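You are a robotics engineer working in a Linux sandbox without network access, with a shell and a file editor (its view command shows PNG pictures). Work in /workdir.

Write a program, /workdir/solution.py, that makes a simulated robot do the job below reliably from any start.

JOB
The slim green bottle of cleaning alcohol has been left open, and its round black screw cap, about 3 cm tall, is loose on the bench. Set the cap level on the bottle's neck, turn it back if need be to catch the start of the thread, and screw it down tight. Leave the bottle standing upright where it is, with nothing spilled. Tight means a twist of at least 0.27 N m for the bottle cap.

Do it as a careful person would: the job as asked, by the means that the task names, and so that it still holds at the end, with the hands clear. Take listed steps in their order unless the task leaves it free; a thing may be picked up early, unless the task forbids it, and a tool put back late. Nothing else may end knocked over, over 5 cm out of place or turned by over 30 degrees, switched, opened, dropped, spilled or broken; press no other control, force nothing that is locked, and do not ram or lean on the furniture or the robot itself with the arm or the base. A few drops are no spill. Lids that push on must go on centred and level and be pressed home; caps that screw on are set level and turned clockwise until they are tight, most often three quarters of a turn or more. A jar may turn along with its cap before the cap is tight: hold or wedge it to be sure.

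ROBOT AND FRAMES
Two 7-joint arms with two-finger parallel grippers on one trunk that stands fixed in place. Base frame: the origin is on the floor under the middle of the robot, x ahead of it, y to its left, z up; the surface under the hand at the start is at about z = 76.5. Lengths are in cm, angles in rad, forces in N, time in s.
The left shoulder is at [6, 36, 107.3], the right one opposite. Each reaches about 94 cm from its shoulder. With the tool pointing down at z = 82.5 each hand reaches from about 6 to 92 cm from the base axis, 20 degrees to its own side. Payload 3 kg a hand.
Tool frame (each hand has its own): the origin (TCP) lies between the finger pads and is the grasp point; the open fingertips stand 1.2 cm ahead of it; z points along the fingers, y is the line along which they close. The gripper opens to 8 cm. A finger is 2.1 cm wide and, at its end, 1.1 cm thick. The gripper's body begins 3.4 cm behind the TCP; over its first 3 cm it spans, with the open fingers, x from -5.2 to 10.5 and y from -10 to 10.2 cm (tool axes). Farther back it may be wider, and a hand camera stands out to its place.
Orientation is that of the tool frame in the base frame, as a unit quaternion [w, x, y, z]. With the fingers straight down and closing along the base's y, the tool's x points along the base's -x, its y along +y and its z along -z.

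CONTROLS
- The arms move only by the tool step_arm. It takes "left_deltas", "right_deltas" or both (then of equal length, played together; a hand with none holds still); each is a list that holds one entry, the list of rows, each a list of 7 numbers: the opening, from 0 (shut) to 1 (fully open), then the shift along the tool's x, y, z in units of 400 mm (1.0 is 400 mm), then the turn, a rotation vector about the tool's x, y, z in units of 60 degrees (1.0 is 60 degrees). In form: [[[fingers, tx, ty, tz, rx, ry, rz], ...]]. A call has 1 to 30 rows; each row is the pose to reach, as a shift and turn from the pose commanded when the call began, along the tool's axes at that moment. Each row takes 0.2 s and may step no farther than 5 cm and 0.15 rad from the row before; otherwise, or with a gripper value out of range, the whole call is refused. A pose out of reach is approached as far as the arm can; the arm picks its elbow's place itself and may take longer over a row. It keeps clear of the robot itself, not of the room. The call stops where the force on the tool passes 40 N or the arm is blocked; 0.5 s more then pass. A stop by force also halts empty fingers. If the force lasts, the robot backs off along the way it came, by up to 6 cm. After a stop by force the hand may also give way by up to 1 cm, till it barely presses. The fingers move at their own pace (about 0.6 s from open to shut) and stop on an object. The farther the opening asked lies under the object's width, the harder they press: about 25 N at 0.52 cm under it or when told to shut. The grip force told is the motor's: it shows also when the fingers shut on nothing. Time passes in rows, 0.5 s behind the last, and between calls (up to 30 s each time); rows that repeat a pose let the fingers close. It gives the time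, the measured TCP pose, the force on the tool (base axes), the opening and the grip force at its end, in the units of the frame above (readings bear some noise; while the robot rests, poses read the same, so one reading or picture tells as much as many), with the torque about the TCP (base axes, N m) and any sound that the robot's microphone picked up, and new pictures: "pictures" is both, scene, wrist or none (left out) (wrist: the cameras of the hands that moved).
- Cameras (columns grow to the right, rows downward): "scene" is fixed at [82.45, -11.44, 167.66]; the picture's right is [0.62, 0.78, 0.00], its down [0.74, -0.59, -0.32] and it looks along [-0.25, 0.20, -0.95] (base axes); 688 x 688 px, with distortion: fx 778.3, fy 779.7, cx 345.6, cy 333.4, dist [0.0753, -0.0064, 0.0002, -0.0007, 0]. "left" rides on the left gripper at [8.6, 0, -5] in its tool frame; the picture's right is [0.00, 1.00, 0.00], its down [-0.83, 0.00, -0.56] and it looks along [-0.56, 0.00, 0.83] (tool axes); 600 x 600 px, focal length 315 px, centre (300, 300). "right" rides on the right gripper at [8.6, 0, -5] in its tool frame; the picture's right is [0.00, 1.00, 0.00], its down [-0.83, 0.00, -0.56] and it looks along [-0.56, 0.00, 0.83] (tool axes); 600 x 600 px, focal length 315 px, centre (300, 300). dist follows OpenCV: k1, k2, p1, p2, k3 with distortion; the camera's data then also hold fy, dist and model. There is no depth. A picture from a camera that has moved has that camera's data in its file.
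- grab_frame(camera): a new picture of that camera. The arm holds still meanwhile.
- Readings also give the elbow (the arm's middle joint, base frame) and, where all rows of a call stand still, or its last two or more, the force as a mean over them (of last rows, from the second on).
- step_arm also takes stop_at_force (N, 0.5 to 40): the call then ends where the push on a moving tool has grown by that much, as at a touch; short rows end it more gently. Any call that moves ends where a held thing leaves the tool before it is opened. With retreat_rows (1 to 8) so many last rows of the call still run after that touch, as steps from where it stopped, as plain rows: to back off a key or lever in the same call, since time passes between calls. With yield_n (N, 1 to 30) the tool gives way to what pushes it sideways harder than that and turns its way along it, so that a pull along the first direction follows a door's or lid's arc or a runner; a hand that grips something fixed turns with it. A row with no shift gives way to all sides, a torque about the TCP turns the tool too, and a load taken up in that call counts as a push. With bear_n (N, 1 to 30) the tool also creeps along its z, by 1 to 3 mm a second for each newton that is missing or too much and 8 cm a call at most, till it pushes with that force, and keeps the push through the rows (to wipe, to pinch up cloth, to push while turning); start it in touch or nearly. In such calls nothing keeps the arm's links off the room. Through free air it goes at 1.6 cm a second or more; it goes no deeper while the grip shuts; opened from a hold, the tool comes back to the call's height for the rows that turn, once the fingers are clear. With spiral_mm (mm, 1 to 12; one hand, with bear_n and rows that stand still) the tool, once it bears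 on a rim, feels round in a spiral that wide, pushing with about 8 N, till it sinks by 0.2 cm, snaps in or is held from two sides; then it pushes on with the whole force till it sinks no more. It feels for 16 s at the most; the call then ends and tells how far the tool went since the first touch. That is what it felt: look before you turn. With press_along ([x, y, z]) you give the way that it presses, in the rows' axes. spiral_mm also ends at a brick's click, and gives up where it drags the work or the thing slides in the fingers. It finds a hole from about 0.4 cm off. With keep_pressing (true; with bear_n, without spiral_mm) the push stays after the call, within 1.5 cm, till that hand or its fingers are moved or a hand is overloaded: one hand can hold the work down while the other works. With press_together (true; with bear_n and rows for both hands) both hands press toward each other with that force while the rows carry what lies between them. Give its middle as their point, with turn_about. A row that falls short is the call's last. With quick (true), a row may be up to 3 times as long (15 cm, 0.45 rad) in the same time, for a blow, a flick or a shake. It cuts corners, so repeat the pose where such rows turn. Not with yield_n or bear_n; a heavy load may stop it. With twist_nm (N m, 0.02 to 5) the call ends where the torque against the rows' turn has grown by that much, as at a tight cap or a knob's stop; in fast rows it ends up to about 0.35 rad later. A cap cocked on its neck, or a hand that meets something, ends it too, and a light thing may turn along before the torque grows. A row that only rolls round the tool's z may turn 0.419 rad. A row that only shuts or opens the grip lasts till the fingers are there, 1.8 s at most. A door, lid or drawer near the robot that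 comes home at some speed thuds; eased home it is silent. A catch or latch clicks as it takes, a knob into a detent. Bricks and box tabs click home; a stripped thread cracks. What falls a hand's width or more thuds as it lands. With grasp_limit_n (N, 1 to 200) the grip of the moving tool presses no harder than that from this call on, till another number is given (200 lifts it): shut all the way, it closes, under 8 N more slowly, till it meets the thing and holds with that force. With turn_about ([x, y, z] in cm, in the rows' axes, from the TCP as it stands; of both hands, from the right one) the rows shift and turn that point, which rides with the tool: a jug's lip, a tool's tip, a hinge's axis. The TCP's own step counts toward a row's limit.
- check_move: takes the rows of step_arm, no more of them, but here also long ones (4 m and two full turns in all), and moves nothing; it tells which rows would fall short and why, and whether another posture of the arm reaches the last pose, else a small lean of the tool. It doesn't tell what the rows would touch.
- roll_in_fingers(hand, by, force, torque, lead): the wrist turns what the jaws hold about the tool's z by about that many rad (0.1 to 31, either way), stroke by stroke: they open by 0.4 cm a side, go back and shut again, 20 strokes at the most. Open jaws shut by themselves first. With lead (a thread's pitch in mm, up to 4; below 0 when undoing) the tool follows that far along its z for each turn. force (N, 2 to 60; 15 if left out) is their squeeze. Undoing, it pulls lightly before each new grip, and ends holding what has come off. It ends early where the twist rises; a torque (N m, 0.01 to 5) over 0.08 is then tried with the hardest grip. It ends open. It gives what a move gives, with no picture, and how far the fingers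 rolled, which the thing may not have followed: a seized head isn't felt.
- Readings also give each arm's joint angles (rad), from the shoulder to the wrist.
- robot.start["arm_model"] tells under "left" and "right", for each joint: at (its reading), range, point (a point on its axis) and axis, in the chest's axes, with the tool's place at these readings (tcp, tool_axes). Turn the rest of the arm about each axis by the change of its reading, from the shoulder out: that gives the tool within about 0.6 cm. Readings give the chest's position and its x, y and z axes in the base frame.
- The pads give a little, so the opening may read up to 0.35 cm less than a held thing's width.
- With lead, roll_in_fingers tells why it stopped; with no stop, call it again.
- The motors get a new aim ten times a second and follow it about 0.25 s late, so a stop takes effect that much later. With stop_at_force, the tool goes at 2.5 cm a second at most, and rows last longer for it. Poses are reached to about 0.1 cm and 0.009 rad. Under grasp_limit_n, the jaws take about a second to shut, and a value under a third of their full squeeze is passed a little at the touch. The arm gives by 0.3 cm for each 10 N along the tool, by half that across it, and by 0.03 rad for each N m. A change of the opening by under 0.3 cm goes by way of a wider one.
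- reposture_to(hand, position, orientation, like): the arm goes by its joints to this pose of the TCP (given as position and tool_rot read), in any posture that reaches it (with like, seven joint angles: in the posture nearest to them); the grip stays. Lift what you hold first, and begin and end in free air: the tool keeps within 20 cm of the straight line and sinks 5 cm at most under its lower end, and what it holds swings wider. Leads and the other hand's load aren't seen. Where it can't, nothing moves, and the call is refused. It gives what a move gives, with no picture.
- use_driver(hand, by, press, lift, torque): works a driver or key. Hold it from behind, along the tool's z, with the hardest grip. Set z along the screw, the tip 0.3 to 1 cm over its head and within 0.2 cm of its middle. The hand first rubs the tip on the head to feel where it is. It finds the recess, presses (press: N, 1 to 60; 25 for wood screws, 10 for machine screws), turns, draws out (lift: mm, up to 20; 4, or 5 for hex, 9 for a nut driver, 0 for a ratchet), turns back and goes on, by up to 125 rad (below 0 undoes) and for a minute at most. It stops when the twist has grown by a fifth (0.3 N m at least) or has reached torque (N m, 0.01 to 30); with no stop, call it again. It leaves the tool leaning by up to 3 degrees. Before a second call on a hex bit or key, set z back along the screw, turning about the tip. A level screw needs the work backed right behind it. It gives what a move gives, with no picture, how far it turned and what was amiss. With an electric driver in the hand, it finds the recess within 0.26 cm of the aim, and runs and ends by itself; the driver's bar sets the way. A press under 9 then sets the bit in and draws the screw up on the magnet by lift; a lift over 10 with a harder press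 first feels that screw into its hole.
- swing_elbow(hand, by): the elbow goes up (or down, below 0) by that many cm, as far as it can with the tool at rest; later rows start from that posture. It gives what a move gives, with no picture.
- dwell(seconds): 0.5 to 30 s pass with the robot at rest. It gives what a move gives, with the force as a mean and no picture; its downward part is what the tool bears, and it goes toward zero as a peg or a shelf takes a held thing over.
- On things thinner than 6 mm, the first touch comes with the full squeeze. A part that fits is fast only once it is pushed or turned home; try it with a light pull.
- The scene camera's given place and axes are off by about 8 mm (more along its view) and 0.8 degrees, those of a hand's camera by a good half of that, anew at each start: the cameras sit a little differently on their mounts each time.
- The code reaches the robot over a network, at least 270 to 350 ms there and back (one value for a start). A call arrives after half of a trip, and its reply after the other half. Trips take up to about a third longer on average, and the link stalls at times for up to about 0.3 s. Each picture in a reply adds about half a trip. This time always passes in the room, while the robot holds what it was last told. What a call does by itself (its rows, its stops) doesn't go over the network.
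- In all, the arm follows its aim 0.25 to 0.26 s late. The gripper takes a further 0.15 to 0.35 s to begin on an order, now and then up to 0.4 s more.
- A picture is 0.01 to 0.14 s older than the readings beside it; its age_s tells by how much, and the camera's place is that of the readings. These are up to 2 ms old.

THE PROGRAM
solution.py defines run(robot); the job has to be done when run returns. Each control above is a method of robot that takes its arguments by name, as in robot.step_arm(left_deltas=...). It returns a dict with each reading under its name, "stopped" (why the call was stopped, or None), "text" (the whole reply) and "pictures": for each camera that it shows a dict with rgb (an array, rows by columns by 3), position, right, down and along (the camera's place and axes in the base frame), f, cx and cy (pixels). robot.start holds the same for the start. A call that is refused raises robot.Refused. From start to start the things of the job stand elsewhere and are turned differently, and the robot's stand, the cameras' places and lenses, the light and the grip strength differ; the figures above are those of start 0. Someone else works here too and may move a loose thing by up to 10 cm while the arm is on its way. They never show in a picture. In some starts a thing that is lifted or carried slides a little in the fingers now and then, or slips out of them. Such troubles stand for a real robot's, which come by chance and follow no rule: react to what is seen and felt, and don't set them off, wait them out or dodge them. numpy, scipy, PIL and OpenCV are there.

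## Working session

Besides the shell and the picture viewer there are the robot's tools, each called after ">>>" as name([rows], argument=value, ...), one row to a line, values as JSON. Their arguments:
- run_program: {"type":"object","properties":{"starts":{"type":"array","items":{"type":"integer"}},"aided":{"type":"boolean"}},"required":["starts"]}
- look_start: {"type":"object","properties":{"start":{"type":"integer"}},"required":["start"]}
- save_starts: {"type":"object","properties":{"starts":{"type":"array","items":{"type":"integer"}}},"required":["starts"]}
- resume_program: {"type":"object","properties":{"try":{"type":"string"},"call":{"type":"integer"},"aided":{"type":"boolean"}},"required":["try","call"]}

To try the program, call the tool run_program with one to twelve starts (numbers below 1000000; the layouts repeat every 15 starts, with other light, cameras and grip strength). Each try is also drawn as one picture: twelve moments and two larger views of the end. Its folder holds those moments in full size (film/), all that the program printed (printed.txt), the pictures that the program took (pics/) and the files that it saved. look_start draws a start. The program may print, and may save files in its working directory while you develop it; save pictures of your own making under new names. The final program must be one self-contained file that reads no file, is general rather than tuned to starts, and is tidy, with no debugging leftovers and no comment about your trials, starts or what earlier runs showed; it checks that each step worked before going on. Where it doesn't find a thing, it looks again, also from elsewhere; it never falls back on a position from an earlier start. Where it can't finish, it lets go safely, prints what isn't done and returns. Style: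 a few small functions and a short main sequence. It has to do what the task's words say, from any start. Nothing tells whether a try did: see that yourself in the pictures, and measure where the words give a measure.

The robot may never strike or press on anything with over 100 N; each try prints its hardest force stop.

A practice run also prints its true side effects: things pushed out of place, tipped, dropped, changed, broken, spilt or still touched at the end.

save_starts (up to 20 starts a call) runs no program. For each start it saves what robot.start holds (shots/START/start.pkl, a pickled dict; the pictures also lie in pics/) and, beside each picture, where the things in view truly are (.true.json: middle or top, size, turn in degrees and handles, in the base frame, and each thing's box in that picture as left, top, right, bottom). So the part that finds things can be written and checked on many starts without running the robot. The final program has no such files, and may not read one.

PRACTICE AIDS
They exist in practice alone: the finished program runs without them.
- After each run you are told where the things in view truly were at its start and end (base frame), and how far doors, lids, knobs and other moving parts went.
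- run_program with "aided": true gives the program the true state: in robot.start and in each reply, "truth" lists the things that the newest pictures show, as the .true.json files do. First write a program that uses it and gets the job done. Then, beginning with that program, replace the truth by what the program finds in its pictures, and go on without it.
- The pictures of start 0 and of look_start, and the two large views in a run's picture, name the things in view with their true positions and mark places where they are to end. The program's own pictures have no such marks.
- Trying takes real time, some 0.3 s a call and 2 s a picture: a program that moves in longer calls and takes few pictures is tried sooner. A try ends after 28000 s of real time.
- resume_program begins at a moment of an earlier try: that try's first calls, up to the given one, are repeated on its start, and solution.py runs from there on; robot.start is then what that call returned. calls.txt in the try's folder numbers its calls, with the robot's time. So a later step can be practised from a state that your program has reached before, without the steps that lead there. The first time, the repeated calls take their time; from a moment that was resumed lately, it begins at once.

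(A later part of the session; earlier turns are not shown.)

>>> run_program(starts=[101,102,103,104,105,106,107,108], aided=false)

```text
start 101: the program ran to its end; ended at 383 s after 193 calls; force stops 0; side effects: none; picture: runs/043_start101/film.png
truly, at the start (base frame, cm): alcohol bottle middle [76.6, -4.2, 84.0], turned -90.0 degrees; short stand iron plug middle [53.7, -23.0, 80.1], turned 90.0 degrees; spring stand iron plug middle [53.7, -29.0, 80.1], turned 90.0 degrees; iron strip switch middle [53.6, -17.5, 78.1], turned to -12.0 degrees (shut -12.0, open 12.0); bottle cap middle [62.0, 25.0, 76.5], turned -90.0 degrees; spring stand iron cord middle [67.1, -19.8, 78.0]; tweezer leaf middle [53.2, 30.9, 75.4], turned to -0.0 degrees (shut 0.0, open 4.0); tweezers middle [52.9, 32.2, 75.5], turned 76.0 degrees; worn green sponge middle [66.8, -11.2, 78.0]; short stand iron cord middle [68.1, -21.3, 77.1]; desoldering pump middle [65.7, 17.5, 76.3], turned -173.0 degrees; pump release button middle [69.6, 17.9, 77.5], slid to -0.0 (shut 0.0, open 0.3); flux brush middle [69.1, -23.9, 77.0], turned -85.0 degrees; spare led board middle [72.0, -15.1, 79.3], turned -93.0 degrees; bridge rectifier middle [66.2, 31.0, 75.2], turned -98.0 degrees; red test probe middle [59.4, 39.6, 75.5], turned 97.0 degrees
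truly, at the end (base frame, cm): alcohol bottle middle [76.6, -4.3, 84.0], turned -91.0 degrees; spring stand iron plug middle [53.7, -29.0, 80.1], turned 90.0 degrees; thread seal tape spool middle [66.1, 37.0, 76.3], turned -90.0 degrees; short stand iron plug middle [53.7, -23.0, 80.1], turned 90.0 degrees; amber screwdriver middle [66.4, 44.3, 75.7], turned -151.0 degrees; spare bulb diffuser middle [74.5, -23.0, 78.3], turned -90.0 degrees; bridge rectifier middle [66.2, 31.0, 75.2], turned -98.0 degrees; red test probe middle [59.4, 39.6, 75.5], turned 97.0 degrees; flux brush middle [69.1, -23.9, 77.0], turned -85.0 degrees; spring stand iron cord middle [67.1, -19.8, 78.0]; short stand iron cord middle [68.1, -21.3, 77.1]; faulty led bulb middle [67.5, 50.2, 76.9], turned -104.0 degrees; red probe lead middle [55.5, 41.2, 75.3]; multimeter dial middle [82.4, 24.6, 79.8], turned to 345.0 degrees (shut 0.0, open 345.0); multimeter power button middle [85.8, 27.3, 80.2], slid to -0.0 (shut 0.0, open 0.2); tweezer leaf middle [53.2, 30.9, 75.4], turned to -0.0 degrees (shut 0.0, open 4.0)
truly, parts that move: iron strip switch turns from -12 (shut) to 12 (open) degrees: -12 at the start, -12 to -12 on the way, -12 at the end; tweezer leaf turns from 0 (shut) to 4 (open) degrees: -0 at the start, -0 to -0 on the way, -0 at the end; pump release button slides from 0 (shut) to 3 (open) mm: -0 at the start, -0 to -0 on the way, -0 at the end; multimeter dial turns from 0 (shut) to 345 (open) degrees: 345 at the start, 345 to 345 on the way, 345 at the end; multimeter power button slides from 0 (shut) to 2 (open) mm: -0 at the start, -0 to -0 on the way, -0 at the end; spring stand iron heat wheel turns from 0 (shut) to 270 (open) degrees: 162 at the start, 162 to 162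 on the way, 162 at the end; pump plunger slides from 0 (shut) to 40 (open) mm: 38 at the start, 38 to 38 on the way, 38 at the end; short stand iron heat wheel turns from 0 (shut) to 270 (open) degrees: 162 at the start, 162 to 162 on the way, 162 at the end
Trouble: the left hand was stopped.
The cap is on and tight, with a twist of 0.39 N m.

start 102: the program ran to its end; ended at 291 s after 157 calls; force stops 0; side effects: none; picture: runs/043_start102/film.png
truly, at the start (base frame, cm): alcohol bottle middle [76.6, -9.2, 84.0], turned -90.0 degrees; short stand iron plug middle [53.7, -28.0, 80.1], turned 90.0 degrees; spring stand iron plug middle [53.7, -34.0, 80.1], turned 90.0 degrees; iron strip switch middle [53.6, -22.5, 78.1], turned to -12.0 degrees (shut -12.0, open 12.0); spring stand iron cord middle [67.1, -24.8, 78.0]; worn green sponge middle [66.8, -16.2, 78.0]; short stand iron cord middle [68.1, -26.3, 77.1]; spare led board middle [72.0, -20.1, 79.3], turned -93.0 degrees; flux brush middle [69.1, -28.9, 77.0], turned -85.0 degrees; tweezers middle [52.9, 27.2, 75.5], turned 76.0 degrees; tweezer leaf middle [53.1, 25.9, 75.4], turned to -0.0 degrees (shut 0.0, open 4.0); bottle cap middle [62.0, 20.0, 76.5], turned -90.0 degrees; spare bulb diffuser middle [74.5, -28.0, 78.3], turned -90.0 degrees; teal sponge middle [69.7, -8.6, 78.3]; spare led bulb middle [75.9, -20.3, 78.4], turned -93.0 degrees; desoldering pump middle [65.7, 12.5, 76.3], turned -173.0 degrees
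truly, at the end (base frame, cm): alcohol bottle middle [76.5, -9.4, 84.0], turned -90.0 degrees; spring stand iron plug middle [53.7, -34.0, 80.1], turned 90.0 degrees; short stand iron plug middle [53.7, -28.0, 80.1], turned 90.0 degrees; spare bulb diffuser middle [74.5, -28.0, 78.3], turned -90.0 degrees; flux brush middle [69.1, -28.9, 77.0], turned -85.0 degrees; spring stand iron cord middle [67.1, -24.8, 78.0]; thread seal tape spool middle [66.1, 32.0, 76.3], turned -90.0 degrees; short stand iron cord middle [68.1, -26.3, 77.1]; amber screwdriver middle [66.4, 39.3, 75.7], turned -151.0 degrees; faulty led bulb middle [67.5, 45.2, 76.9], turned -104.0 degrees; bottle cap middle [76.5, -9.4, 91.4], turned -30.0 degrees; red test probe middle [59.4, 34.6, 75.5], turned 97.0 degrees; spare led board middle [72.0, -20.1, 79.3], turned -93.0 degrees; bridge rectifier middle [66.2, 26.0, 75.2], turned -98.0 degrees; red probe lead middle [55.5, 36.2, 75.3]; spare led bulb middle [75.9, -20.3, 78.4], turned -93.0 degrees
truly, parts that move: iron strip switch turns from -12 (shut) to 12 (open) degrees: -12 at the start, -12 to -12 on the way, -12 at the end; tweezer leaf turns from 0 (shut) to 4 (open) degrees: -0 at the start, -0 to -0 on the way, -0 at the end; spring stand iron heat wheel turns from 0 (shut) to 270 (open) degrees: 162 at the start, 162 to 162 on the way, 162 at the end; short stand iron heat wheel turns from 0 (shut) to 270 (open) degrees: 162 at the start, 162 to 162 on the way, 162 at the end; pump release button slides from 0 (shut) to 3 (open) mm: -0 at the start, -0 to -0 on the way, -0 at the end; pump plunger slides from 0 (shut) to 40 (open) mm: 38 at the start, 38 to 38 on the way, 38 at the end; multimeter dial turns from 0 (shut) to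 345 (open) degrees: 345 at the start, 345 to 345 on the way, 345 at the end; multimeter power button slides from 0 (shut) to 2 (open) mm: -0 at the start, -0 to -0 on the way, -0 at the end
The cap is on and tight, with a twist of 0.44 N m.

start 103: the program ran to its end; ended at 637 s after 300 calls; force stops 0; side effects: none; picture: runs/043_start103/film.png
truly, at the start (base frame, cm): alcohol bottle middle [76.6, -9.2, 84.0], turned -90.0 degrees; short stand iron plug middle [53.7, -28.0, 80.1], turned 90.0 degrees; spring stand iron plug middle [53.7, -34.0, 80.1], turned 90.0 degrees; spring stand iron cord middle [67.1, -24.8, 78.0]; iron strip switch middle [53.6, -22.5, 78.1], turned to -12.0 degrees (shut -12.0, open 12.0); short stand iron cord middle [68.1, -26.3, 77.1]; flux brush middle [69.1, -28.9, 77.0], turned -85.0 degrees; spare led board middle [72.0, -20.1, 79.3], turned -93.0 degrees; spare bulb diffuser middle [74.5, -28.0, 78.3], turned -90.0 degrees; worn green sponge middle [66.8, -16.2, 78.0]; spare led bulb middle [75.9, -20.3, 78.4], turned -93.0 degrees; teal sponge middle [69.7, -8.6, 78.3]; plastic tub middle [87.8, -24.5, 84.0], turned -90.0 degrees; broken plug shell middle [78.5, -14.3, 77.0], turned -40.0 degrees; bottle cap middle [62.0, 20.0, 76.5], turned -90.0 degrees; desoldering pump middle [65.7, 12.5, 76.3], turned -173.0 degrees
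truly, at the end (base frame, cm): alcohol bottle middle [76.6, -9.4, 84.0], turned -92.0 degrees; spring stand iron plug middle [53.7, -34.0, 80.1], turned 90.0 degrees; short stand iron plug middle [53.7, -28.0, 80.1], turned 90.0 degrees; spare bulb diffuser middle [74.5, -28.0, 78.3], turned -90.0 degrees; thread seal tape spool middle [66.1, 32.0, 76.3], turned -90.0 degrees; spring stand iron cord middle [67.1, -24.8, 78.0]; flux brush middle [69.1, -28.9, 77.0], turned -85.0 degrees; faulty led board middle [63.7, 46.2, 77.8], turned -104.0 degrees; amber screwdriver middle [66.4, 39.3, 75.7], turned -151.0 degrees; faulty led bulb middle [67.5, 45.2, 76.9], turned -104.0 degrees; short stand iron cord middle [68.1, -26.3, 77.1]; red test probe middle [59.4, 34.6, 75.5], turned 97.0 degrees; bottle cap middle [76.6, -9.4, 91.4], turned 105.0 degrees; spare led board middle [72.0, -20.1, 79.3], turned -93.0 degrees; bridge rectifier middle [66.2, 26.0, 75.2], turned -98.0 degrees; red probe lead middle [55.5, 36.2, 75.3]
truly, parts that move: iron strip switch turns from -12 (shut) to 12 (open) degrees: -12 at the start, -12 to -12 on the way, -12 at the end; spring stand iron heat wheel turns from 0 (shut) to 270 (open) degrees: 162 at the start, 162 to 162 on the way, 162 at the end; short stand iron heat wheel turns from 0 (shut) to 270 (open) degrees: 162 at the start, 162 to 162 on the way, 162 at the end; pump release button slides from 0 (shut) to 3 (open) mm: -0 at the start, -0 to -0 on the way, -0 at the end; pump plunger slides from 0 (shut) to 40 (open) mm: 38 at the start, 38 to 38 on the way, 38 at the end; tweezer leaf turns from 0 (shut) to 4 (open) degrees: -0 at the start, -0 to -0 on the way, -0 at the end; multimeter dial turns from 0 (shut)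 to 345 (open) degrees: 345 at the start, 345 to 345 on the way, 345 at the end; multimeter power button slides from 0 (shut) to 2 (open) mm: -0 at the start, -0 to -0 on the way, -0 at the end
Trouble: the left hand was stopped.
The cap is on and tight, with a twist of 0.40 N m.

start 104: the program ran to its end; ended at 278 s after 144 calls; force stops 0; side effects: none; picture: runs/043_start104/film.png
truly, at the start (base frame, cm): alcohol bottle middle [76.6, -9.2, 84.0], turned -90.0 degrees; short stand iron plug middle [53.7, -28.0, 80.1], turned 90.0 degrees; spring stand iron plug middle [53.7, -34.0, 80.1], turned 90.0 degrees; iron strip switch middle [53.6, -22.5, 78.1], turned to -12.0 degrees (shut -12.0, open 12.0); spring stand iron cord middle [67.1, -24.8, 78.0]; worn green sponge middle [66.8, -16.2, 78.0]; short stand iron cord middle [68.1, -26.3, 77.1]; tweezers middle [52.9, 27.2, 75.5], turned 76.0 degrees; tweezer leaf middle [53.2, 25.9, 75.4], turned to -0.0 degrees (shut 0.0, open 4.0); flux brush middle [69.1, -28.9, 77.0], turned -85.0 degrees; spare led board middle [72.0, -20.1, 79.3], turned -93.0 degrees; bottle cap middle [62.0, 20.0, 76.5], turned -90.0 degrees; red probe lead middle [55.5, 36.2, 75.3]; red test probe middle [59.4, 34.6, 75.5], turned 97.0 degrees; driver chip middle [53.3, 38.0, 75.1], turned -50.0 degrees; spare bulb diffuser middle [74.5, -28.0, 78.3], turned -90.0 degrees
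truly, at the end (base frame, cm): alcohol bottle middle [76.8, -9.1, 84.0], turned -91.0 degrees; spring stand iron plug middle [53.7, -34.0, 80.1], turned 90.0 degrees; short stand iron plug middle [53.7, -28.0, 80.1], turned 90.0 degrees; spare bulb diffuser middle [74.5, -28.0, 78.3], turned -90.0 degrees; thread seal tape spool middle [66.1, 32.0, 76.3], turned -90.0 degrees; spring stand iron cord middle [67.1, -24.8, 78.0]; flux brush middle [69.1, -28.9, 77.0], turned -85.0 degrees; amber screwdriver middle [66.4, 39.3, 75.7], turned -151.0 degrees; faulty led bulb middle [67.5, 45.2, 76.9], turned -104.0 degrees; short stand iron cord middle [68.1, -26.3, 77.1]; red test probe middle [59.4, 34.6, 75.5], turned 97.0 degrees; bottle cap middle [76.8, -9.1, 91.4], turned -32.0 degrees; spare led board middle [72.0, -20.1, 79.3], turned -93.0 degrees; bridge rectifier middle [66.2, 26.0, 75.2], turned -98.0 degrees; red probe lead middle [55.5, 36.2, 75.3]; precision screwdriver middle [78.0, 38.5, 75.7], turned -103.0 degrees
truly, parts that move: iron strip switch turns from -12 (shut) to 12 (open) degrees: -12 at the start, -12 to -12 on the way, -12 at the end; tweezer leaf turns from 0 (shut) to 4 (open) degrees: -0 at the start, -0 to -0 on the way, -0 at the end; spring stand iron heat wheel turns from 0 (shut) to 270 (open) degrees: 162 at the start, 162 to 162 on the way, 162 at the end; short stand iron heat wheel turns from 0 (shut) to 270 (open) degrees: 162 at the start, 162 to 162 on the way, 162 at the end; pump release button slides from 0 (shut) to 3 (open) mm: -0 at the start, -0 to -0 on the way, -0 at the end; pump plunger slides from 0 (shut) to 40 (open) mm: 38 at the start, 38 to 38 on the way, 38 at the end; multimeter dial turns from 0 (shut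) to 345 (open) degrees: 345 at the start, 345 to 345 on the way, 345 at the end; multimeter power button slides from 0 (shut) to 2 (open) mm: -0 at the start, -0 to -0 on the way, -0 at the end
The cap is on and tight, with a twist of 0.42 N m.

start 105: the program ran to its end; ended at 265 s after 142 calls; force stops 0; side effects: none; picture: runs/043_start105/film.png
truly, at the start (base frame, cm): alcohol bottle middle [81.4, -8.3, 84.0], turned 169.0 degrees; bottle cap middle [67.0, 20.0, 76.5], turned -90.0 degrees; tweezer leaf middle [58.2, 25.9, 75.4], turned to -0.0 degrees (shut 0.0, open 4.0); tweezers middle [57.9, 27.2, 75.5], turned 76.0 degrees; short stand iron plug middle [58.7, -28.0, 80.1], turned 90.0 degrees; bridge rectifier middle [71.2, 26.0, 75.2], turned -98.0 degrees; thread seal tape spool middle [71.1, 32.0, 76.3], turned -90.0 degrees; red test probe middle [64.4, 34.6, 75.5], turned 97.0 degrees; desoldering pump middle [70.7, 12.5, 76.3], turned -173.0 degrees; pump release button middle [74.6, 12.9, 77.5], slid to -0.0 (shut 0.0, open 0.3); spring stand iron plug middle [58.7, -34.0, 80.1], turned 90.0 degrees; red probe lead middle [60.5, 36.2, 75.3]; iron strip switch middle [58.6, -22.5, 78.1], turned to -12.0 degrees (shut -12.0, open 12.0); amber screwdriver middle [71.4, 39.3, 75.7], turned -151.0 degrees; pump plunger middle [76.3, 13.1, 76.6], slid to 3.8 (shut 0.0, open 4.0); driver chip middle [58.3, 38.0, 75.1], turned -50.0 degrees
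truly, at the end (base frame, cm): alcohol bottle middle [81.1, -8.6, 84.0], turned 167.0 degrees; spring stand iron plug middle [58.7, -34.0, 80.1], turned 90.0 degrees; short stand iron plug middle [58.7, -28.0, 80.1], turned 90.0 degrees; faulty led board middle [68.7, 46.2, 77.8], turned -104.0 degrees; thread seal tape spool middle [71.1, 32.0, 76.3], turned -90.0 degrees; amber screwdriver middle [71.4, 39.3, 75.7], turned -151.0 degrees; spring stand iron cord middle [72.1, -24.8, 78.0]; red test probe middle [64.4, 34.6, 75.5], turned 97.0 degrees; flux brush middle [74.1, -28.9, 77.0], turned -85.0 degrees; faulty led bulb middle [72.5, 45.2, 76.9], turned -104.0 degrees; short stand iron cord middle [73.1, -26.3, 77.1]; red probe lead middle [60.5, 36.2, 75.3]; iron strip switch middle [58.6, -22.5, 78.1], turned to -12.0 degrees (shut -12.0, open 12.0); spare bulb diffuser middle [79.5, -28.0, 78.3], turned -90.0 degrees; driver chip middle [58.3, 38.0, 75.1], turned -50.0 degrees; black probe lead middle [64.7, 46.9, 75.4]
truly, parts that move: tweezer leaf turns from 0 (shut) to 4 (open) degrees: -0 at the start, -0 to -0 on the way, -0 at the end; pump release button slides from 0 (shut) to 3 (open) mm: -0 at the start, -0 to -0 on the way, -0 at the end; iron strip switch turns from -12 (shut) to 12 (open) degrees: -12 at the start, -12 to -12 on the way, -12 at the end; pump plunger slides from 0 (shut) to 40 (open) mm: 38 at the start, 38 to 38 on the way, 38 at the end; short stand iron heat wheel turns from 0 (shut) to 270 (open) degrees: 162 at the start, 162 to 162 on the way, 162 at the end; spring stand iron heat wheel turns from 0 (shut) to 270 (open) degrees: 162 at the start, 162 to 162 on the way, 162 at the end; multimeter dial turns from 0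 (shut) to 345 (open) degrees: 345 at the start, 345 to 345 on the way, 345 at the end
The cap is on and tight, with a twist of 0.39 N m.

start 106: the program ran to its end; ended at 259 s after 139 calls; force stops 0; side effects: none; picture: runs/043_start106/film.png
truly, at the start (base frame, cm): alcohol bottle middle [71.6, -1.8, 84.0], turned 178.0 degrees; spare led board middle [67.0, -15.1, 79.3], turned -93.0 degrees; spare led bulb middle [70.9, -15.3, 78.4], turned -93.0 degrees; spring stand iron cord middle [62.1, -19.8, 78.0]; worn green sponge middle [61.8, -11.2, 78.0]; spare bulb diffuser middle [69.5, -23.0, 78.3], turned -90.0 degrees; plastic tub middle [82.8, -19.5, 84.0], turned -90.0 degrees; short stand iron cord middle [63.1, -21.3, 77.1]; flux brush middle [64.1, -23.9, 77.0], turned -85.0 degrees; teal sponge middle [64.7, -3.6, 78.3]; short stand iron plug middle [48.7, -23.0, 80.1], turned 90.0 degrees; broken plug shell middle [73.5, -9.3, 77.0], turned -40.0 degrees; iron strip switch middle [48.6, -17.5, 78.1], turned to -12.0 degrees (shut -12.0, open 12.0); spring stand iron heat wheel middle [84.8, 2.5, 87.8], turned to 162.0 degrees (shut 0.0, open 270.0); spring stand iron plug middle [48.7, -29.0, 80.1], turned 90.0 degrees; socket board switch middle [97.2, -26.5, 101.1], turned to 12.0 degrees (shut -12.0, open 12.0)
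truly, at the end (base frame, cm): alcohol bottle middle [71.4, -1.8, 84.0], turned 179.0 degrees; thread seal tape spool middle [61.1, 37.0, 76.3], turned -90.0 degrees; multimeter dial middle [77.4, 24.6, 79.8], turned to 345.0 degrees (shut 0.0, open 345.0); orange screwdriver middle [89.0, 34.0, 82.4], turned 12.0 degrees; multimeter power button middle [80.8, 27.3, 80.2], slid to -0.0 (shut 0.0, open 0.2); spare bulb diffuser middle [69.5, -23.0, 78.3], turned -90.0 degrees; spring stand iron plug middle [48.7, -29.0, 80.1], turned 90.0 degrees; bridge rectifier middle [61.2, 31.0, 75.2], turned -98.0 degrees; amber screwdriver middle [61.4, 44.3, 75.7], turned -151.0 degrees; flux brush middle [64.1, -23.9, 77.0], turned -85.0 degrees; precision screwdriver middle [73.0, 43.5, 75.7], turned -103.0 degrees; faulty led bulb middle [62.5, 50.2, 76.9], turned -104.0 degrees; red test probe middle [54.4, 39.6, 75.5], turned 97.0 degrees; faulty led board middle [58.7, 51.2, 77.8], turned -104.0 degrees; spring stand iron cord middle [62.1, -19.8, 78.0]; short stand iron cord middle [63.1, -21.3, 77.1]
truly, parts that move: iron strip switch turns from -12 (shut) to 12 (open) degrees: -12 at the start, -12 to -12 on the way, -12 at the end; spring stand iron heat wheel turns from 0 (shut) to 270 (open) degrees: 162 at the start, 162 to 162 on the way, 162 at the end; socket board switch turns from -12 (shut) to 12 (open) degrees: 12 at the start, 12 to 12 on the way, 12 at the end; multimeter dial turns from 0 (shut) to 345 (open) degrees: 345 at the start, 345 to 345 on the way, 345 at the end; multimeter power button slides from 0 (shut) to 2 (open) mm: -0 at the start, -0 to -0 on the way, -0 at the end; short stand iron heat wheel turns from 0 (shut) to 270 (open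) degrees: 162 at the start, 162 to 162 on the way, 162 at the end; pump release button slides from 0 (shut) to 3 (open) mm: -0 at the start, -0 to -0 on the way, -0 at the end; pump plunger slides from 0 (shut) to 40 (open) mm: 38 at the start, 38 to 38 on the way, 38 at the end
The cap is on and tight, with a twist of 0.43 N m.

start 107: the program ran to its end; ended at 266 s after 136 calls; force stops 0; side effects: none; picture: runs/043_start107/film.png
truly, at the start (base frame, cm): alcohol bottle middle [71.5, -6.6, 84.0], turned 35.0 degrees; thread seal tape spool middle [61.1, 32.0, 76.3], turned -90.0 degrees; short stand iron plug middle [48.7, -28.0, 80.1], turned 90.0 degrees; bridge rectifier middle [61.2, 26.0, 75.2], turned -98.0 degrees; bottle cap middle [57.0, 20.0, 76.5], turned -90.0 degrees; iron strip switch middle [48.6, -22.5, 78.1], turned to -12.0 degrees (shut -12.0, open 12.0); multimeter dial middle [77.4, 19.6, 79.8], turned to 345.0 degrees (shut 0.0, open 345.0); amber screwdriver middle [61.4, 39.3, 75.7], turned -151.0 degrees; red test probe middle [54.4, 34.6, 75.5], turned 97.0 degrees; multimeter power button middle [80.8, 22.3, 80.2], slid to -0.0 (shut 0.0, open 0.2); pump release button middle [64.6, 12.9, 77.5], slid to -0.0 (shut 0.0, open 0.3); spring stand iron plug middle [48.7, -34.0, 80.1], turned 90.0 degrees; worn green sponge middle [61.8, -16.2, 78.0]; pump plunger middle [66.3, 13.1, 76.6], slid to 3.8 (shut 0.0, open 4.0); faulty led bulb middle [62.5, 45.2, 76.9], turned -104.0 degrees; orange screwdriver middle [89.0, 29.0, 82.4], turned 12.0 degrees
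truly, at the end (base frame, cm): alcohol bottle middle [71.4, -6.6, 84.0], turned 33.0 degrees; spare bulb diffuser middle [69.5, -28.0, 78.3], turned -90.0 degrees; flux brush middle [64.1, -28.9, 77.0], turned -85.0 degrees; spring stand iron plug middle [48.7, -34.0, 80.1], turned 90.0 degrees; thread seal tape spool middle [61.1, 32.0, 76.3], turned -90.0 degrees; spring stand iron cord middle [62.1, -24.7, 78.0]; plastic tub middle [82.8, -24.5, 84.0], turned -90.0 degrees; faulty led bulb middle [62.5, 45.2, 76.9], turned -104.0 degrees; yellow screwdriver middle [88.7, 33.0, 82.2], turned 1.0 degrees; short stand iron cord middle [63.1, -26.3, 77.1]; faulty led board middle [58.7, 46.2, 77.8], turned -104.0 degrees; socket board switch middle [97.2, -31.5, 101.1], turned to 12.0 degrees (shut -12.0, open 12.0); amber screwdriver middle [61.4, 39.3, 75.7], turned -151.0 degrees; spare led board middle [67.0, -20.1, 79.3], turned -93.0 degrees; short stand iron plug middle [48.7, -28.0, 80.1], turned 90.0 degrees; precision screwdriver middle [73.0, 38.5, 75.7], turned -103.0 degrees
truly, parts that move: iron strip switch turns from -12 (shut) to 12 (open) degrees: -12 at the start, -12 to -12 on the way, -12 at the end; multimeter dial turns from 0 (shut) to 345 (open) degrees: 345 at the start, 345 to 345 on the way, 345 at the end; multimeter power button slides from 0 (shut) to 2 (open) mm: -0 at the start, -0 to -0 on the way, -0 at the end; pump release button slides from 0 (shut) to 3 (open) mm: -0 at the start, -0 to -0 on the way, -0 at the end; pump plunger slides from 0 (shut) to 40 (open) mm: 38 at the start, 38 to 38 on the way, 38 at the end; dc supply voltage knob turns from 0 (shut) to 270 (open) degrees: 20 at the start, 20 to 20 on the way, 20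 at the end; spring stand iron heat wheel turns from 0 (shut) to 270 (open) degrees: 162 at the start, 162 to 162 on the way, 162 at the end; short stand iron heat wheel turns from 0 (shut) to 270 (open) degrees: 162 at the start, 162 to 162 on the way, 162 at the end
The cap is on and tight, with a twist of 0.38 N m.

start 108: the program ran to its end; ended at 282 s after 144 calls; force stops 0; side effects: none; picture: runs/043_start108/film.png
truly, at the start (base frame, cm): alcohol bottle middle [76.8, -1.8, 84.0], turned -109.0 degrees; short stand iron plug middle [53.7, -23.0, 80.1], turned 90.0 degrees; iron strip switch middle [53.6, -17.5, 78.1], turned to -12.0 degrees (shut -12.0, open 12.0); spring stand iron plug middle [53.7, -29.0, 80.1], turned 90.0 degrees; worn green sponge middle [66.8, -11.2, 78.0]; spring stand iron cord middle [67.1, -19.8, 78.0]; bottle cap middle [62.0, 25.0, 76.5], turned -90.0 degrees; short stand iron cord middle [68.1, -21.3, 77.1]; spare led board middle [72.0, -15.1, 79.3], turned -93.0 degrees; pump release button middle [69.6, 18.0, 77.5], slid to -0.0 (shut 0.0, open 0.3); flux brush middle [69.1, -23.9, 77.0], turned -85.0 degrees; teal sponge middle [69.7, -3.6, 78.3]; desoldering pump middle [65.7, 17.5, 76.3], turned -173.0 degrees; bridge rectifier middle [66.2, 31.0, 75.2], turned -98.0 degrees; pump plunger middle [71.3, 18.2, 76.6], slid to 3.8 (shut 0.0, open 4.0); thread seal tape spool middle [66.1, 37.0, 76.3], turned -90.0 degrees
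truly, at the end (base frame, cm): alcohol bottle middle [76.9, -0.9, 84.0], turned -107.0 degrees; spring stand iron plug middle [53.7, -29.0, 80.1], turned 90.0 degrees; thread seal tape spool middle [66.1, 37.0, 76.3], turned -90.0 degrees; short stand iron plug middle [53.7, -23.0, 80.1], turned 90.0 degrees; amber screwdriver middle [66.4, 44.3, 75.7], turned -151.0 degrees; bridge rectifier middle [66.2, 31.0, 75.2], turned -98.0 degrees; spare bulb diffuser middle [74.5, -23.0, 78.3], turned -90.0 degrees; red test probe middle [59.4, 39.6, 75.5], turned 97.0 degrees; flux brush middle [69.1, -23.9, 77.0], turned -85.0 degrees; spring stand iron cord middle [67.1, -19.7, 78.0]; faulty led board middle [63.7, 51.2, 77.8], turned -104.0 degrees; short stand iron cord middle [68.1, -21.3, 77.1]; faulty led bulb middle [67.5, 50.2, 76.9], turned -104.0 degrees; multimeter dial middle [82.3, 24.6, 79.8], turned to 345.0 degrees (shut 0.0, open 345.0); red probe lead middle [55.5, 41.2, 75.3]; multimeter power button middle [85.8, 27.3, 80.2], slid to -0.0 (shut 0.0, open 0.2)
truly, parts that move: iron strip switch turns from -12 (shut) to 12 (open) degrees: -12 at the start, -12 to -12 on the way, -12 at the end; pump release button slides from 0 (shut) to 3 (open) mm: -0 at the start, -0 to -0 on the way, -0 at the end; pump plunger slides from 0 (shut) to 40 (open) mm: 38 at the start, 38 to 38 on the way, 38 at the end; multimeter dial turns from 0 (shut) to 345 (open) degrees: 345 at the start, 345 to 345 on the way, 345 at the end; spring stand iron heat wheel turns from 0 (shut) to 270 (open) degrees: 162 at the start, 162 to 162 on the way, 162 at the end; short stand iron heat wheel turns from 0 (shut) to 270 (open) degrees: 162 at the start, 162 to 162 on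 the way, 162 at the end; tweezer leaf turns from 0 (shut) to 4 (open) degrees: -0 at the start, -0 to -0 on the way, -0 at the end; multimeter power button slides from 0 (shut) to 2 (open) mm: -0 at the start, -0 to -0 on the way, -0 at the end
The cap is on and tight, with a twist of 0.40 N m.
```

View /workdir/runs/043_start103/film.png

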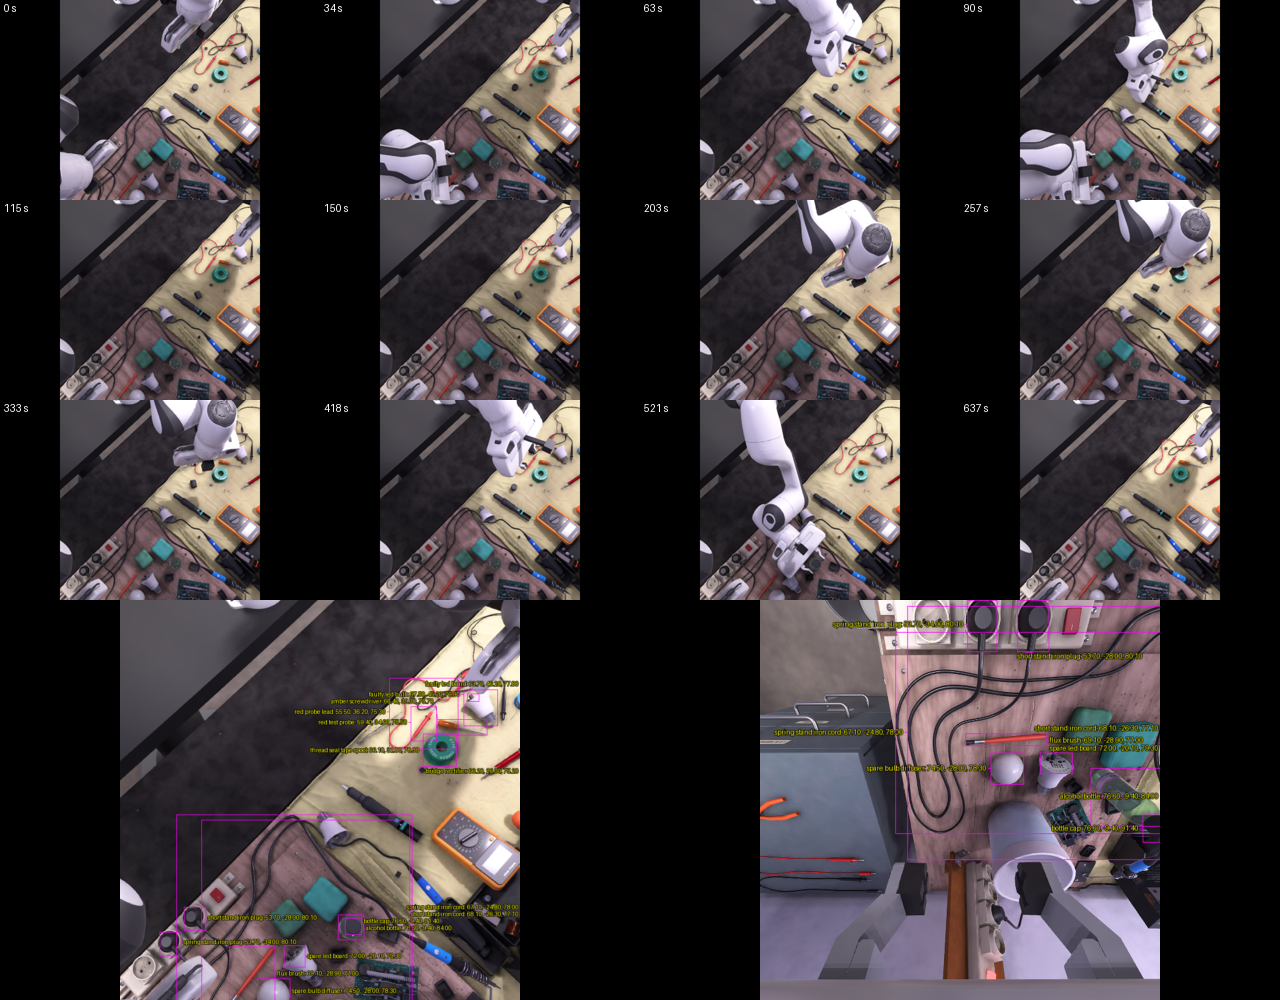

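```bash
cd /workdir; cut -c1-200 runs/043_start101/calls.txt | sed -n 1,75p; ls runs/043_start101/pics | grep png | tr '\n' ' '; echo; ls runs/043_start103/pics | grep png | tr '\n' ' '
```

```text
1 1.0 s step_arm
2 3.0 s step_arm
3 5.3 s step_arm
4 5.6 s grab_frame
5 8.3 s step_arm
6 8.6 s grab_frame
7 11.4 s step_arm
8 11.8 s grab_frame
9 14.2 s step_arm
10 14.6 s grab_frame
11 16.3 s step_arm
12 16.6 s grab_frame
13 26.2 s step_arm
14 28.3 s step_arm
15 33.3 s step_arm
16 33.6 s grab_frame
17 35.9 s step_arm
18 39.0 s step_arm
19 41.1 s step_arm
20 41.5 s grab_frame
21 44.4 s step_arm
22 44.7 s grab_frame
23 47.5 s step_arm
24 47.9 s grab_frame
25 50.3 s step_arm
26 50.7 s grab_frame
27 52.5 s step_arm
28 52.8 s grab_frame
29 62.9 s step_arm
30 64.5 s step_arm
31 72.0 s step_arm
32 72.3 s grab_frame
33 75.2 s step_arm
34 77.4 s step_arm
35 82.3 s step_arm
36 82.6 s grab_frame
37 84.3 s step_arm
38 88.5 s step_arm
39 90.0 s step_arm
40 92.0 s step_arm
41 94.2 s step_arm
42 95.2 s step_arm
43 96.3 s step_arm
44 97.4 s step_arm
45 99.0 s step_arm
46 100.5 s step_arm
47 101.5 s step_arm
48 106.7 s step_arm
49 108.1 s step_arm
50 109.2 s reposture_to
51 110.8 s step_arm
52 114.0 s step_arm
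53 115.8 s reposture_to
54 116.8 s step_arm
55 117.8 s step_arm
56 118.9 s reposture_to
57 121.5 s step_arm
58 122.0 s grab_frame
59 124.6 s step_arm
60 125.0 s grab_frame
61 127.8 s step_arm
62 128.1 s grab_frame
63 130.6 s step_arm
64 130.9 s grab_frame
65 132.7 s step_arm
66 133.1 s grab_frame
67 141.2 s step_arm
68 143.4 s step_arm
69 148.3 s step_arm
70 148.6 s grab_frame
71 151.0 s step_arm
72 154.2 s step_arm
73 156.3 s step_arm
74 156.7 s grab_frame
75 159.5 s step_arm
000_left.png 000_right.png 000_scene.png 005_right.png 007_right.png 010_right.png 012_right.png 014_right.png 020_right.png 025_left.png 028_left.png 030_left.png 033_left.png 035_left.png 041_left.png 046_right.png 075_right.png 077_right.png 079_right.png 082_right.png 084_right.png 089_right.png 094_left.png 097_left.png 099_left.png 101_left.png 103_left.png 108_left.png 114_right.png 122_left.png 126_right.png 144_right.png 151_left.png 225_left.png 
000_left.png 000_right.png 000_scene.png 005_right.png 007_right.png 010_right.png 012_right.png 014_right.png 020_right.png 025_left.png 028_left.png 030_left.png 033_left.png 035_left.png 041_left.png 046_right.png 074_right.png 077_right.png 079_right.png 081_right.png 084_right.png 089_right.png 094_left.png 096_left.png 099_left.png 101_left.png 103_left.png 128_left.png 130_left.png 132_left.png 135_left.png 137_left.png 143_left.png 162_left.png 165_left.png 167_left.png 169_left.png 171_left.png 176_left.png 199_left.png 201_left.png 203_left.png 205_left.png 207_left.png 212_left.png 216_right.png 224_left.png 228_right.png 248_right.png 263_right.png 269_left.png 340_left.png 
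```

```bash
cd /workdir; cp solution.py final_a.py; sed -n 38,48p runs/043_start103/calls.txt | tr '\n' ';'; echo; grep -n "grab_frame" runs/043_start108/calls.txt | tr '\n' ';'; echo; tail -32 runs/043_start108/calls.txt | tr '\n' ';'
cat > solution.py <<'E'
def run(robot):
    s=robot.start
    print('stopped:',s.get('stopped'),'| L',s['left_position'],s['left_width'],s['left_contact_force'],'| R',s['right_position'],s['right_width'])
    r=robot.grab_frame(camera='scene')
    r2=robot.grab_frame(camera='left')
    for o in r.get('truth',[])+r2.get('truth',[]):
        if 'bottle' in o['name']: print(o['name'],o['centre'],o['yaw'],o.get('tilt'))
E
```

```text
38 88.1 s step_arm;39 89.5 s step_arm;40 91.5 s step_arm;41 93.7 s step_arm;42 94.6 s step_arm;43 95.7 s step_arm;44 96.7 s step_arm;45 98.3 s step_arm;46 99.7 s step_arm;47 100.9 s step_arm;48 106.1 s step_arm;
4:4 5.5 s grab_frame;6:6 8.6 s grab_frame;8:8 11.9 s grab_frame;10:10 14.8 s grab_frame;12:12 17.0 s grab_frame;16:16 34.5 s grab_frame;20:20 43.2 s grab_frame;22:22 47.2 s grab_frame;24:24 50.5 s grab_frame;26:26 53.6 s grab_frame;28:28 56.0 s grab_frame;32:32 75.4 s grab_frame;36:36 85.7 s grab_frame;43:43 101.1 s grab_frame;47:47 105.8 s grab_frame;68:68 137.4 s grab_frame;74:74 149.3 s grab_frame;141:141 271.7 s grab_frame;
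113 223.3 s step_arm;114 226.5 s step_arm;115 228.0 s step_arm;116 229.7 s step_arm;117 231.5 s step_arm;118 233.2 s step_arm;119 234.9 s step_arm;120 236.6 s step_arm;121 238.0 s step_arm;122 240.5 s step_arm;123 242.0 s step_arm;124 243.7 s step_arm;125 245.3 s step_arm;126 247.0 s step_arm;127 248.7 s step_arm;128 250.4 s step_arm;129 252.4 s step_arm;130 253.9 s step_arm;131 255.4 s step_arm;132 257.1 s step_arm;133 258.1 s step_arm;134 261.6 s step_arm;135 262.7 s step_arm;136 264.4 s step_arm;137 266.1 s step_arm;138 267.7 s step_arm;139 269.1 s step_arm;140 271.3 s step_arm;141 271.7 s grab_frame;142 274.8 s step_arm;143 280.1 s step_arm;144 282.1 s step_arm;
```

>>> resume_program(try="043_start101", call=43, aided=true)

```text
start 101: the program ran to its end; ended at 95 s after 2 calls; force stops 0; side effects: none; picture: runs/044_start101/film.png
truly, at the start (base frame, cm): alcohol bottle middle [76.6, -4.2, 84.0], turned -90.0 degrees; short stand iron plug middle [53.7, -23.0, 80.1], turned 90.0 degrees; spring stand iron plug middle [53.7, -29.0, 80.1], turned 90.0 degrees; iron strip switch middle [53.6, -17.5, 78.1], turned to -12.0 degrees (shut -12.0, open 12.0); bottle cap middle [62.0, 25.0, 76.5], turned -90.0 degrees; spring stand iron cord middle [67.1, -19.8, 78.0]; tweezer leaf middle [53.2, 30.9, 75.4], turned to -0.0 degrees (shut 0.0, open 4.0); tweezers middle [52.9, 32.2, 75.5], turned 76.0 degrees; worn green sponge middle [66.8, -11.2, 78.0]; short stand iron cord middle [68.1, -21.3, 77.1]; desoldering pump middle [65.7, 17.5, 76.3], turned -173.0 degrees; pump release button middle [69.6, 17.9, 77.5], slid to -0.0 (shut 0.0, open 0.3); flux brush middle [69.1, -23.9, 77.0], turned -85.0 degrees; spare led board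 middle [72.0, -15.1, 79.3], turned -93.0 degrees; bridge rectifier middle [66.2, 31.0, 75.2], turned -98.0 degrees; red test probe middle [59.4, 39.6, 75.5], turned 97.0 degrees
truly, at the end (base frame, cm): alcohol bottle middle [76.6, -4.2, 84.0], turned -90.0 degrees; spare led board middle [72.0, -15.1, 79.3], turned -93.0 degrees; spring stand iron cord middle [67.1, -19.8, 78.0]; worn green sponge middle [66.8, -11.2, 78.0]; short stand iron cord middle [68.1, -21.3, 77.1]; spare led bulb middle [75.9, -15.3, 78.4], turned -93.0 degrees; flux brush middle [69.1, -23.9, 77.0], turned -85.0 degrees; spare bulb diffuser middle [74.5, -23.0, 78.3], turned -90.0 degrees; teal sponge middle [69.7, -3.6, 78.3]; broken plug shell middle [78.5, -9.3, 77.0], turned -40.0 degrees; bottle cap middle [62.0, 24.3, 76.5], turned -48.0 degrees; plastic tub middle [87.8, -19.5, 84.0], turned -90.0 degrees; pump release button middle [69.6, 17.9, 77.5], slid to -0.0 (shut 0.0, open 0.3); desoldering pump middle [65.7, 17.5, 76.3], turned -173.0 degrees; bridge rectifier middle [66.2, 31.0, 75.2], turned -98.0 degrees; pump plunger middle [71.3, 18.1, 76.6], slid to 3.8 (shut 0.0, open 4.0)
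truly, parts that move: iron strip switch turns from -12 (shut) to 12 (open) degrees: -12 at the start, -12 to -12 on the way, -12 at the end; tweezer leaf turns from 0 (shut) to 4 (open) degrees: -0 at the start, -0 to -0 on the way, -0 at the end; pump release button slides from 0 (shut) to 3 (open) mm: -0 at the start, -0 to -0 on the way, -0 at the end; multimeter dial turns from 0 (shut) to 345 (open) degrees: 345 at the start, 345 to 345 on the way, 345 at the end; multimeter power button slides from 0 (shut) to 2 (open) mm: -0 at the start, -0 to -0 on the way, -0 at the end; spring stand iron heat wheel turns from 0 (shut) to 270 (open) degrees: 162 at the start, 162 to 162 on the way, 162 at the end; pump plunger slides from 0 (shut) to 40 (open) mm: 38 at the start, 38 to 38 on the way, 38 at the end; short stand iron heat wheel turns from 0 (shut) to 270 (open) degrees: 162 at the start, 162 to 162 on the way, 162 at the end
stopped: None | L [61.97, 25.06, 97.07] 0.0 [-0.7, -0.3, -0.5] | R [68.19, -16.19, 89.03] 7.98
alcohol bottle [76.6, -4.2, 84.0] -90.0 0
bottle cap [62.0, 24.3, 76.5] -48.0 0
alcohol bottle [76.6, -4.2, 84.0] -90.0 0
bottle cap [62.0, 24.3, 76.5] -48.0 0
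```

>>> resume_program(try="043_start103", call=41, aided=true)

```text
start 103: the program ran to its end; ended at 93 s after 2 calls; force stops 0; side effects: none; picture: runs/045_start103/film.png
truly, at the start (base frame, cm): alcohol bottle middle [76.6, -9.2, 84.0], turned -90.0 degrees; short stand iron plug middle [53.7, -28.0, 80.1], turned 90.0 degrees; spring stand iron plug middle [53.7, -34.0, 80.1], turned 90.0 degrees; spring stand iron cord middle [67.1, -24.8, 78.0]; iron strip switch middle [53.6, -22.5, 78.1], turned to -12.0 degrees (shut -12.0, open 12.0); short stand iron cord middle [68.1, -26.3, 77.1]; flux brush middle [69.1, -28.9, 77.0], turned -85.0 degrees; spare led board middle [72.0, -20.1, 79.3], turned -93.0 degrees; spare bulb diffuser middle [74.5, -28.0, 78.3], turned -90.0 degrees; worn green sponge middle [66.8, -16.2, 78.0]; spare led bulb middle [75.9, -20.3, 78.4], turned -93.0 degrees; teal sponge middle [69.7, -8.6, 78.3]; plastic tub middle [87.8, -24.5, 84.0], turned -90.0 degrees; broken plug shell middle [78.5, -14.3, 77.0], turned -40.0 degrees; bottle cap middle [62.0, 20.0, 76.5], turned -90.0 degrees; desoldering pump middle [65.7, 12.5, 76.3], turned -173.0 degrees
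truly, at the end (base frame, cm): alcohol bottle middle [76.6, -9.2, 84.0], turned -90.0 degrees; spare led board middle [72.0, -20.1, 79.3], turned -93.0 degrees; spring stand iron cord middle [67.1, -24.8, 78.0]; worn green sponge middle [66.8, -16.2, 78.0]; short stand iron cord middle [68.1, -26.3, 77.1]; spare led bulb middle [75.9, -20.3, 78.4], turned -93.0 degrees; flux brush middle [69.1, -28.9, 77.0], turned -85.0 degrees; spare bulb diffuser middle [74.5, -28.0, 78.3], turned -90.0 degrees; teal sponge middle [69.7, -8.6, 78.3]; broken plug shell middle [78.5, -14.3, 77.0], turned -40.0 degrees; bottle cap middle [62.9, 19.9, 76.5], turned -85.0 degrees; plastic tub middle [87.8, -24.5, 84.0], turned -90.0 degrees; pump release button middle [69.6, 13.0, 77.5], slid to -0.0 (shut 0.0, open 0.3); desoldering pump middle [65.7, 12.5, 76.3], turned -173.0 degrees; bridge rectifier middle [66.2, 26.0, 75.2], turned -98.0 degrees; pump plunger middle [71.3, 13.2, 76.6], slid to 3.8 (shut 0.0, open 4.0)
truly, parts that move: iron strip switch turns from -12 (shut) to 12 (open) degrees: -12 at the start, -12 to -12 on the way, -12 at the end; spring stand iron heat wheel turns from 0 (shut) to 270 (open) degrees: 162 at the start, 162 to 162 on the way, 162 at the end; short stand iron heat wheel turns from 0 (shut) to 270 (open) degrees: 162 at the start, 162 to 162 on the way, 162 at the end; pump release button slides from 0 (shut) to 3 (open) mm: -0 at the start, -0 to -0 on the way, -0 at the end; pump plunger slides from 0 (shut) to 40 (open) mm: 38 at the start, 38 to 38 on the way, 38 at the end; tweezer leaf turns from 0 (shut) to 4 (open) degrees: -0 at the start, -0 to -0 on the way, -0 at the end; multimeter dial turns from 0 (shut) to 345 (open) degrees: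 345 at the start, 345 to 345 on the way, 345 at the end
stopped: None | L [61.96, 19.72, 96.71] 0.0 [0.5, 0.4, -0.4] | R [67.53, -21.05, 89.22] 8.03
alcohol bottle [76.6, -9.2, 84.0] -90.0 0
bottle cap [62.9, 19.9, 76.5] -85.0 0
alcohol bottle [76.6, -9.2, 84.0] -90.0 0
bottle cap [62.9, 19.9, 76.5] -85.0 0
```

>>> resume_program(try="043_start108", call=75, aided=true)

```text
start 108: the program ran to its end; ended at 151 s after 2 calls; force stops 0; side effects: iron cord is still touched; picture: runs/046_start108/film.png
truly, at the start (base frame, cm): alcohol bottle middle [76.8, -1.8, 84.0], turned -109.0 degrees; short stand iron plug middle [53.7, -23.0, 80.1], turned 90.0 degrees; iron strip switch middle [53.6, -17.5, 78.1], turned to -12.0 degrees (shut -12.0, open 12.0); spring stand iron plug middle [53.7, -29.0, 80.1], turned 90.0 degrees; worn green sponge middle [66.8, -11.2, 78.0]; spring stand iron cord middle [67.1, -19.8, 78.0]; bottle cap middle [62.0, 25.0, 76.5], turned -90.0 degrees; short stand iron cord middle [68.1, -21.3, 77.1]; spare led board middle [72.0, -15.1, 79.3], turned -93.0 degrees; pump release button middle [69.6, 18.0, 77.5], slid to -0.0 (shut 0.0, open 0.3); flux brush middle [69.1, -23.9, 77.0], turned -85.0 degrees; teal sponge middle [69.7, -3.6, 78.3]; desoldering pump middle [65.7, 17.5, 76.3], turned -173.0 degrees; bridge rectifier middle [66.2, 31.0, 75.2], turned -98.0 degrees; pump plunger middle [71.3, 18.2, 76.6], slid to 3.8 (shut 0.0, open 4.0); thread seal tape spool middle [66.1, 37.0, 76.3], turned -90.0 degrees
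truly, at the end (base frame, cm): alcohol bottle middle [76.9, -1.6, 84.0], turned -109.0 degrees; bottle cap middle [76.9, -1.6, 91.6], turned -128.0 degrees; teal sponge middle [69.7, -3.6, 78.3]; broken charger shell middle [83.0, 0.2, 77.1], turned -70.0 degrees; broken plug shell middle [78.5, -9.3, 77.0], turned -40.0 degrees; spring stand iron heat wheel middle [90.0, 2.4, 88.0], turned to 162.0 degrees (shut 0.0, open 270.0); short stand iron heat wheel middle [82.4, 10.8, 83.3], turned to 162.0 degrees (shut 0.0, open 270.0); scrap circuit board middle [88.4, -6.8, 77.2], turned -145.0 degrees; short stand soldering iron middle [87.7, 10.3, 81.5], turned 175.0 degrees; spare led bulb middle [75.9, -15.3, 78.4], turned -93.0 degrees; spare led board middle [72.0, -15.1, 79.3], turned -93.0 degrees; spring stand soldering iron middle [94.3, 3.8, 84.7], turned -162.0 degrees; worn green sponge middle [66.8, -11.2, 78.0]; memory chip middle [77.1, 10.4, 75.1], turned -80.0 degrees; spare iron tip middle [88.2, 10.9, 76.5], turned -95.0 degrees; spare iron tip middle [89.3, 10.9, 76.5], turned -93.0 degrees
truly, parts that move: iron strip switch turns from -12 (shut) to 12 (open) degrees: -12 at the start, -12 to -12 on the way, -12 at the end; pump release button slides from 0 (shut) to 3 (open) mm: -0 at the start, -0 to -0 on the way, -0 at the end; pump plunger slides from 0 (shut) to 40 (open) mm: 38 at the start, 38 to 38 on the way, 38 at the end; multimeter dial turns from 0 (shut) to 345 (open) degrees: 345 at the start, 345 to 345 on the way, 345 at the end; spring stand iron heat wheel turns from 0 (shut) to 270 (open) degrees: 162 at the start, 162 to 162 on the way, 162 at the end; short stand iron heat wheel turns from 0 (shut) to 270 (open) degrees: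 162 at the start, 162 to 162 on the way, 162 at the end; tweezer leaf turns from 0 (shut) to 4 (open) degrees: -0 at the start, -0 to -0 on the way, -0 at the end
stopped: None | L [77.21, -1.86, 86.53] 5.78 [0.0, -0.5, 0.2] | R [66.24, -35.92, 107.43] 8.0
alcohol bottle [76.9, -1.6, 84.0] -109.0 0
bottle cap [76.9, -1.6, 91.6] -128.0 0
alcohol bottle [76.9, -1.6, 84.0] -109.0 0
bottle cap [76.9, -1.6, 91.6] -128.0 0
```

>>> resume_program(try="043_start108", call=135, aided=true)

```text
start 108: the program ran to its end; ended at 259 s after 2 calls; force stops 0; side effects: alcohol is still touched; picture: runs/047_start108/film.png
truly, at the start (base frame, cm): alcohol bottle middle [76.8, -1.8, 84.0], turned -109.0 degrees; short stand iron plug middle [53.7, -23.0, 80.1], turned 90.0 degrees; iron strip switch middle [53.6, -17.5, 78.1], turned to -12.0 degrees (shut -12.0, open 12.0); spring stand iron plug middle [53.7, -29.0, 80.1], turned 90.0 degrees; worn green sponge middle [66.8, -11.2, 78.0]; spring stand iron cord middle [67.1, -19.8, 78.0]; bottle cap middle [62.0, 25.0, 76.5], turned -90.0 degrees; short stand iron cord middle [68.1, -21.3, 77.1]; spare led board middle [72.0, -15.1, 79.3], turned -93.0 degrees; pump release button middle [69.6, 18.0, 77.5], slid to -0.0 (shut 0.0, open 0.3); flux brush middle [69.1, -23.9, 77.0], turned -85.0 degrees; teal sponge middle [69.7, -3.6, 78.3]; desoldering pump middle [65.7, 17.5, 76.3], turned -173.0 degrees; bridge rectifier middle [66.2, 31.0, 75.2], turned -98.0 degrees; pump plunger middle [71.3, 18.2, 76.6], slid to 3.8 (shut 0.0, open 4.0); thread seal tape spool middle [66.1, 37.0, 76.3], turned -90.0 degrees
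truly, at the end (base frame, cm): alcohol bottle middle [77.0, -1.8, 84.0], turned -110.0 degrees; bottle cap middle [76.9, -1.8, 91.4], turned -31.0 degrees; teal sponge middle [69.7, -3.6, 78.3]; broken charger shell middle [83.0, 0.2, 77.1], turned -70.0 degrees; broken plug shell middle [78.5, -9.3, 77.0], turned -40.0 degrees; spring stand iron heat wheel middle [89.9, 2.4, 87.9], turned to 162.0 degrees (shut 0.0, open 270.0); short stand iron heat wheel middle [82.4, 10.8, 83.3], turned to 162.0 degrees (shut 0.0, open 270.0); short stand soldering iron middle [87.7, 10.3, 81.5], turned 175.0 degrees; spare led bulb middle [75.9, -15.3, 78.4], turned -93.0 degrees; scrap circuit board middle [88.4, -6.8, 77.2], turned -145.0 degrees; spare led board middle [72.0, -15.1, 79.3], turned -93.0 degrees; spring stand soldering iron middle [94.3, 3.8, 84.7], turned -163.0 degrees; worn green sponge middle [66.8, -11.2, 78.0]; memory chip middle [77.1, 10.4, 75.1], turned -80.0 degrees; spare iron tip middle [88.2, 10.9, 76.5], turned -95.0 degrees; spare iron tip middle [89.3, 10.9, 76.5], turned -93.0 degrees
truly, parts that move: iron strip switch turns from -12 (shut) to 12 (open) degrees: -12 at the start, -12 to -12 on the way, -12 at the end; pump release button slides from 0 (shut) to 3 (open) mm: -0 at the start, -0 to -0 on the way, -0 at the end; pump plunger slides from 0 (shut) to 40 (open) mm: 38 at the start, 38 to 38 on the way, 38 at the end; spring stand iron heat wheel turns from 0 (shut) to 270 (open) degrees: 162 at the start, 162 to 162 on the way, 162 at the end; short stand iron heat wheel turns from 0 (shut) to 270 (open) degrees: 162 at the start, 162 to 162 on the way, 162 at the end
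stopped: None | L [77.01, -1.79, 86.65] 4.05 [0.6, -0.5, 0.3] | R [66.09, -36.08, 107.21] 4.42
alcohol bottle [77.0, -1.8, 84.0] -110.0 0
bottle cap [76.9, -1.8, 91.4] -31.0 0
alcohol bottle [77.0, -1.8, 84.0] -110.0 0
bottle cap [76.9, -1.8, 91.4] -31.0 0
```

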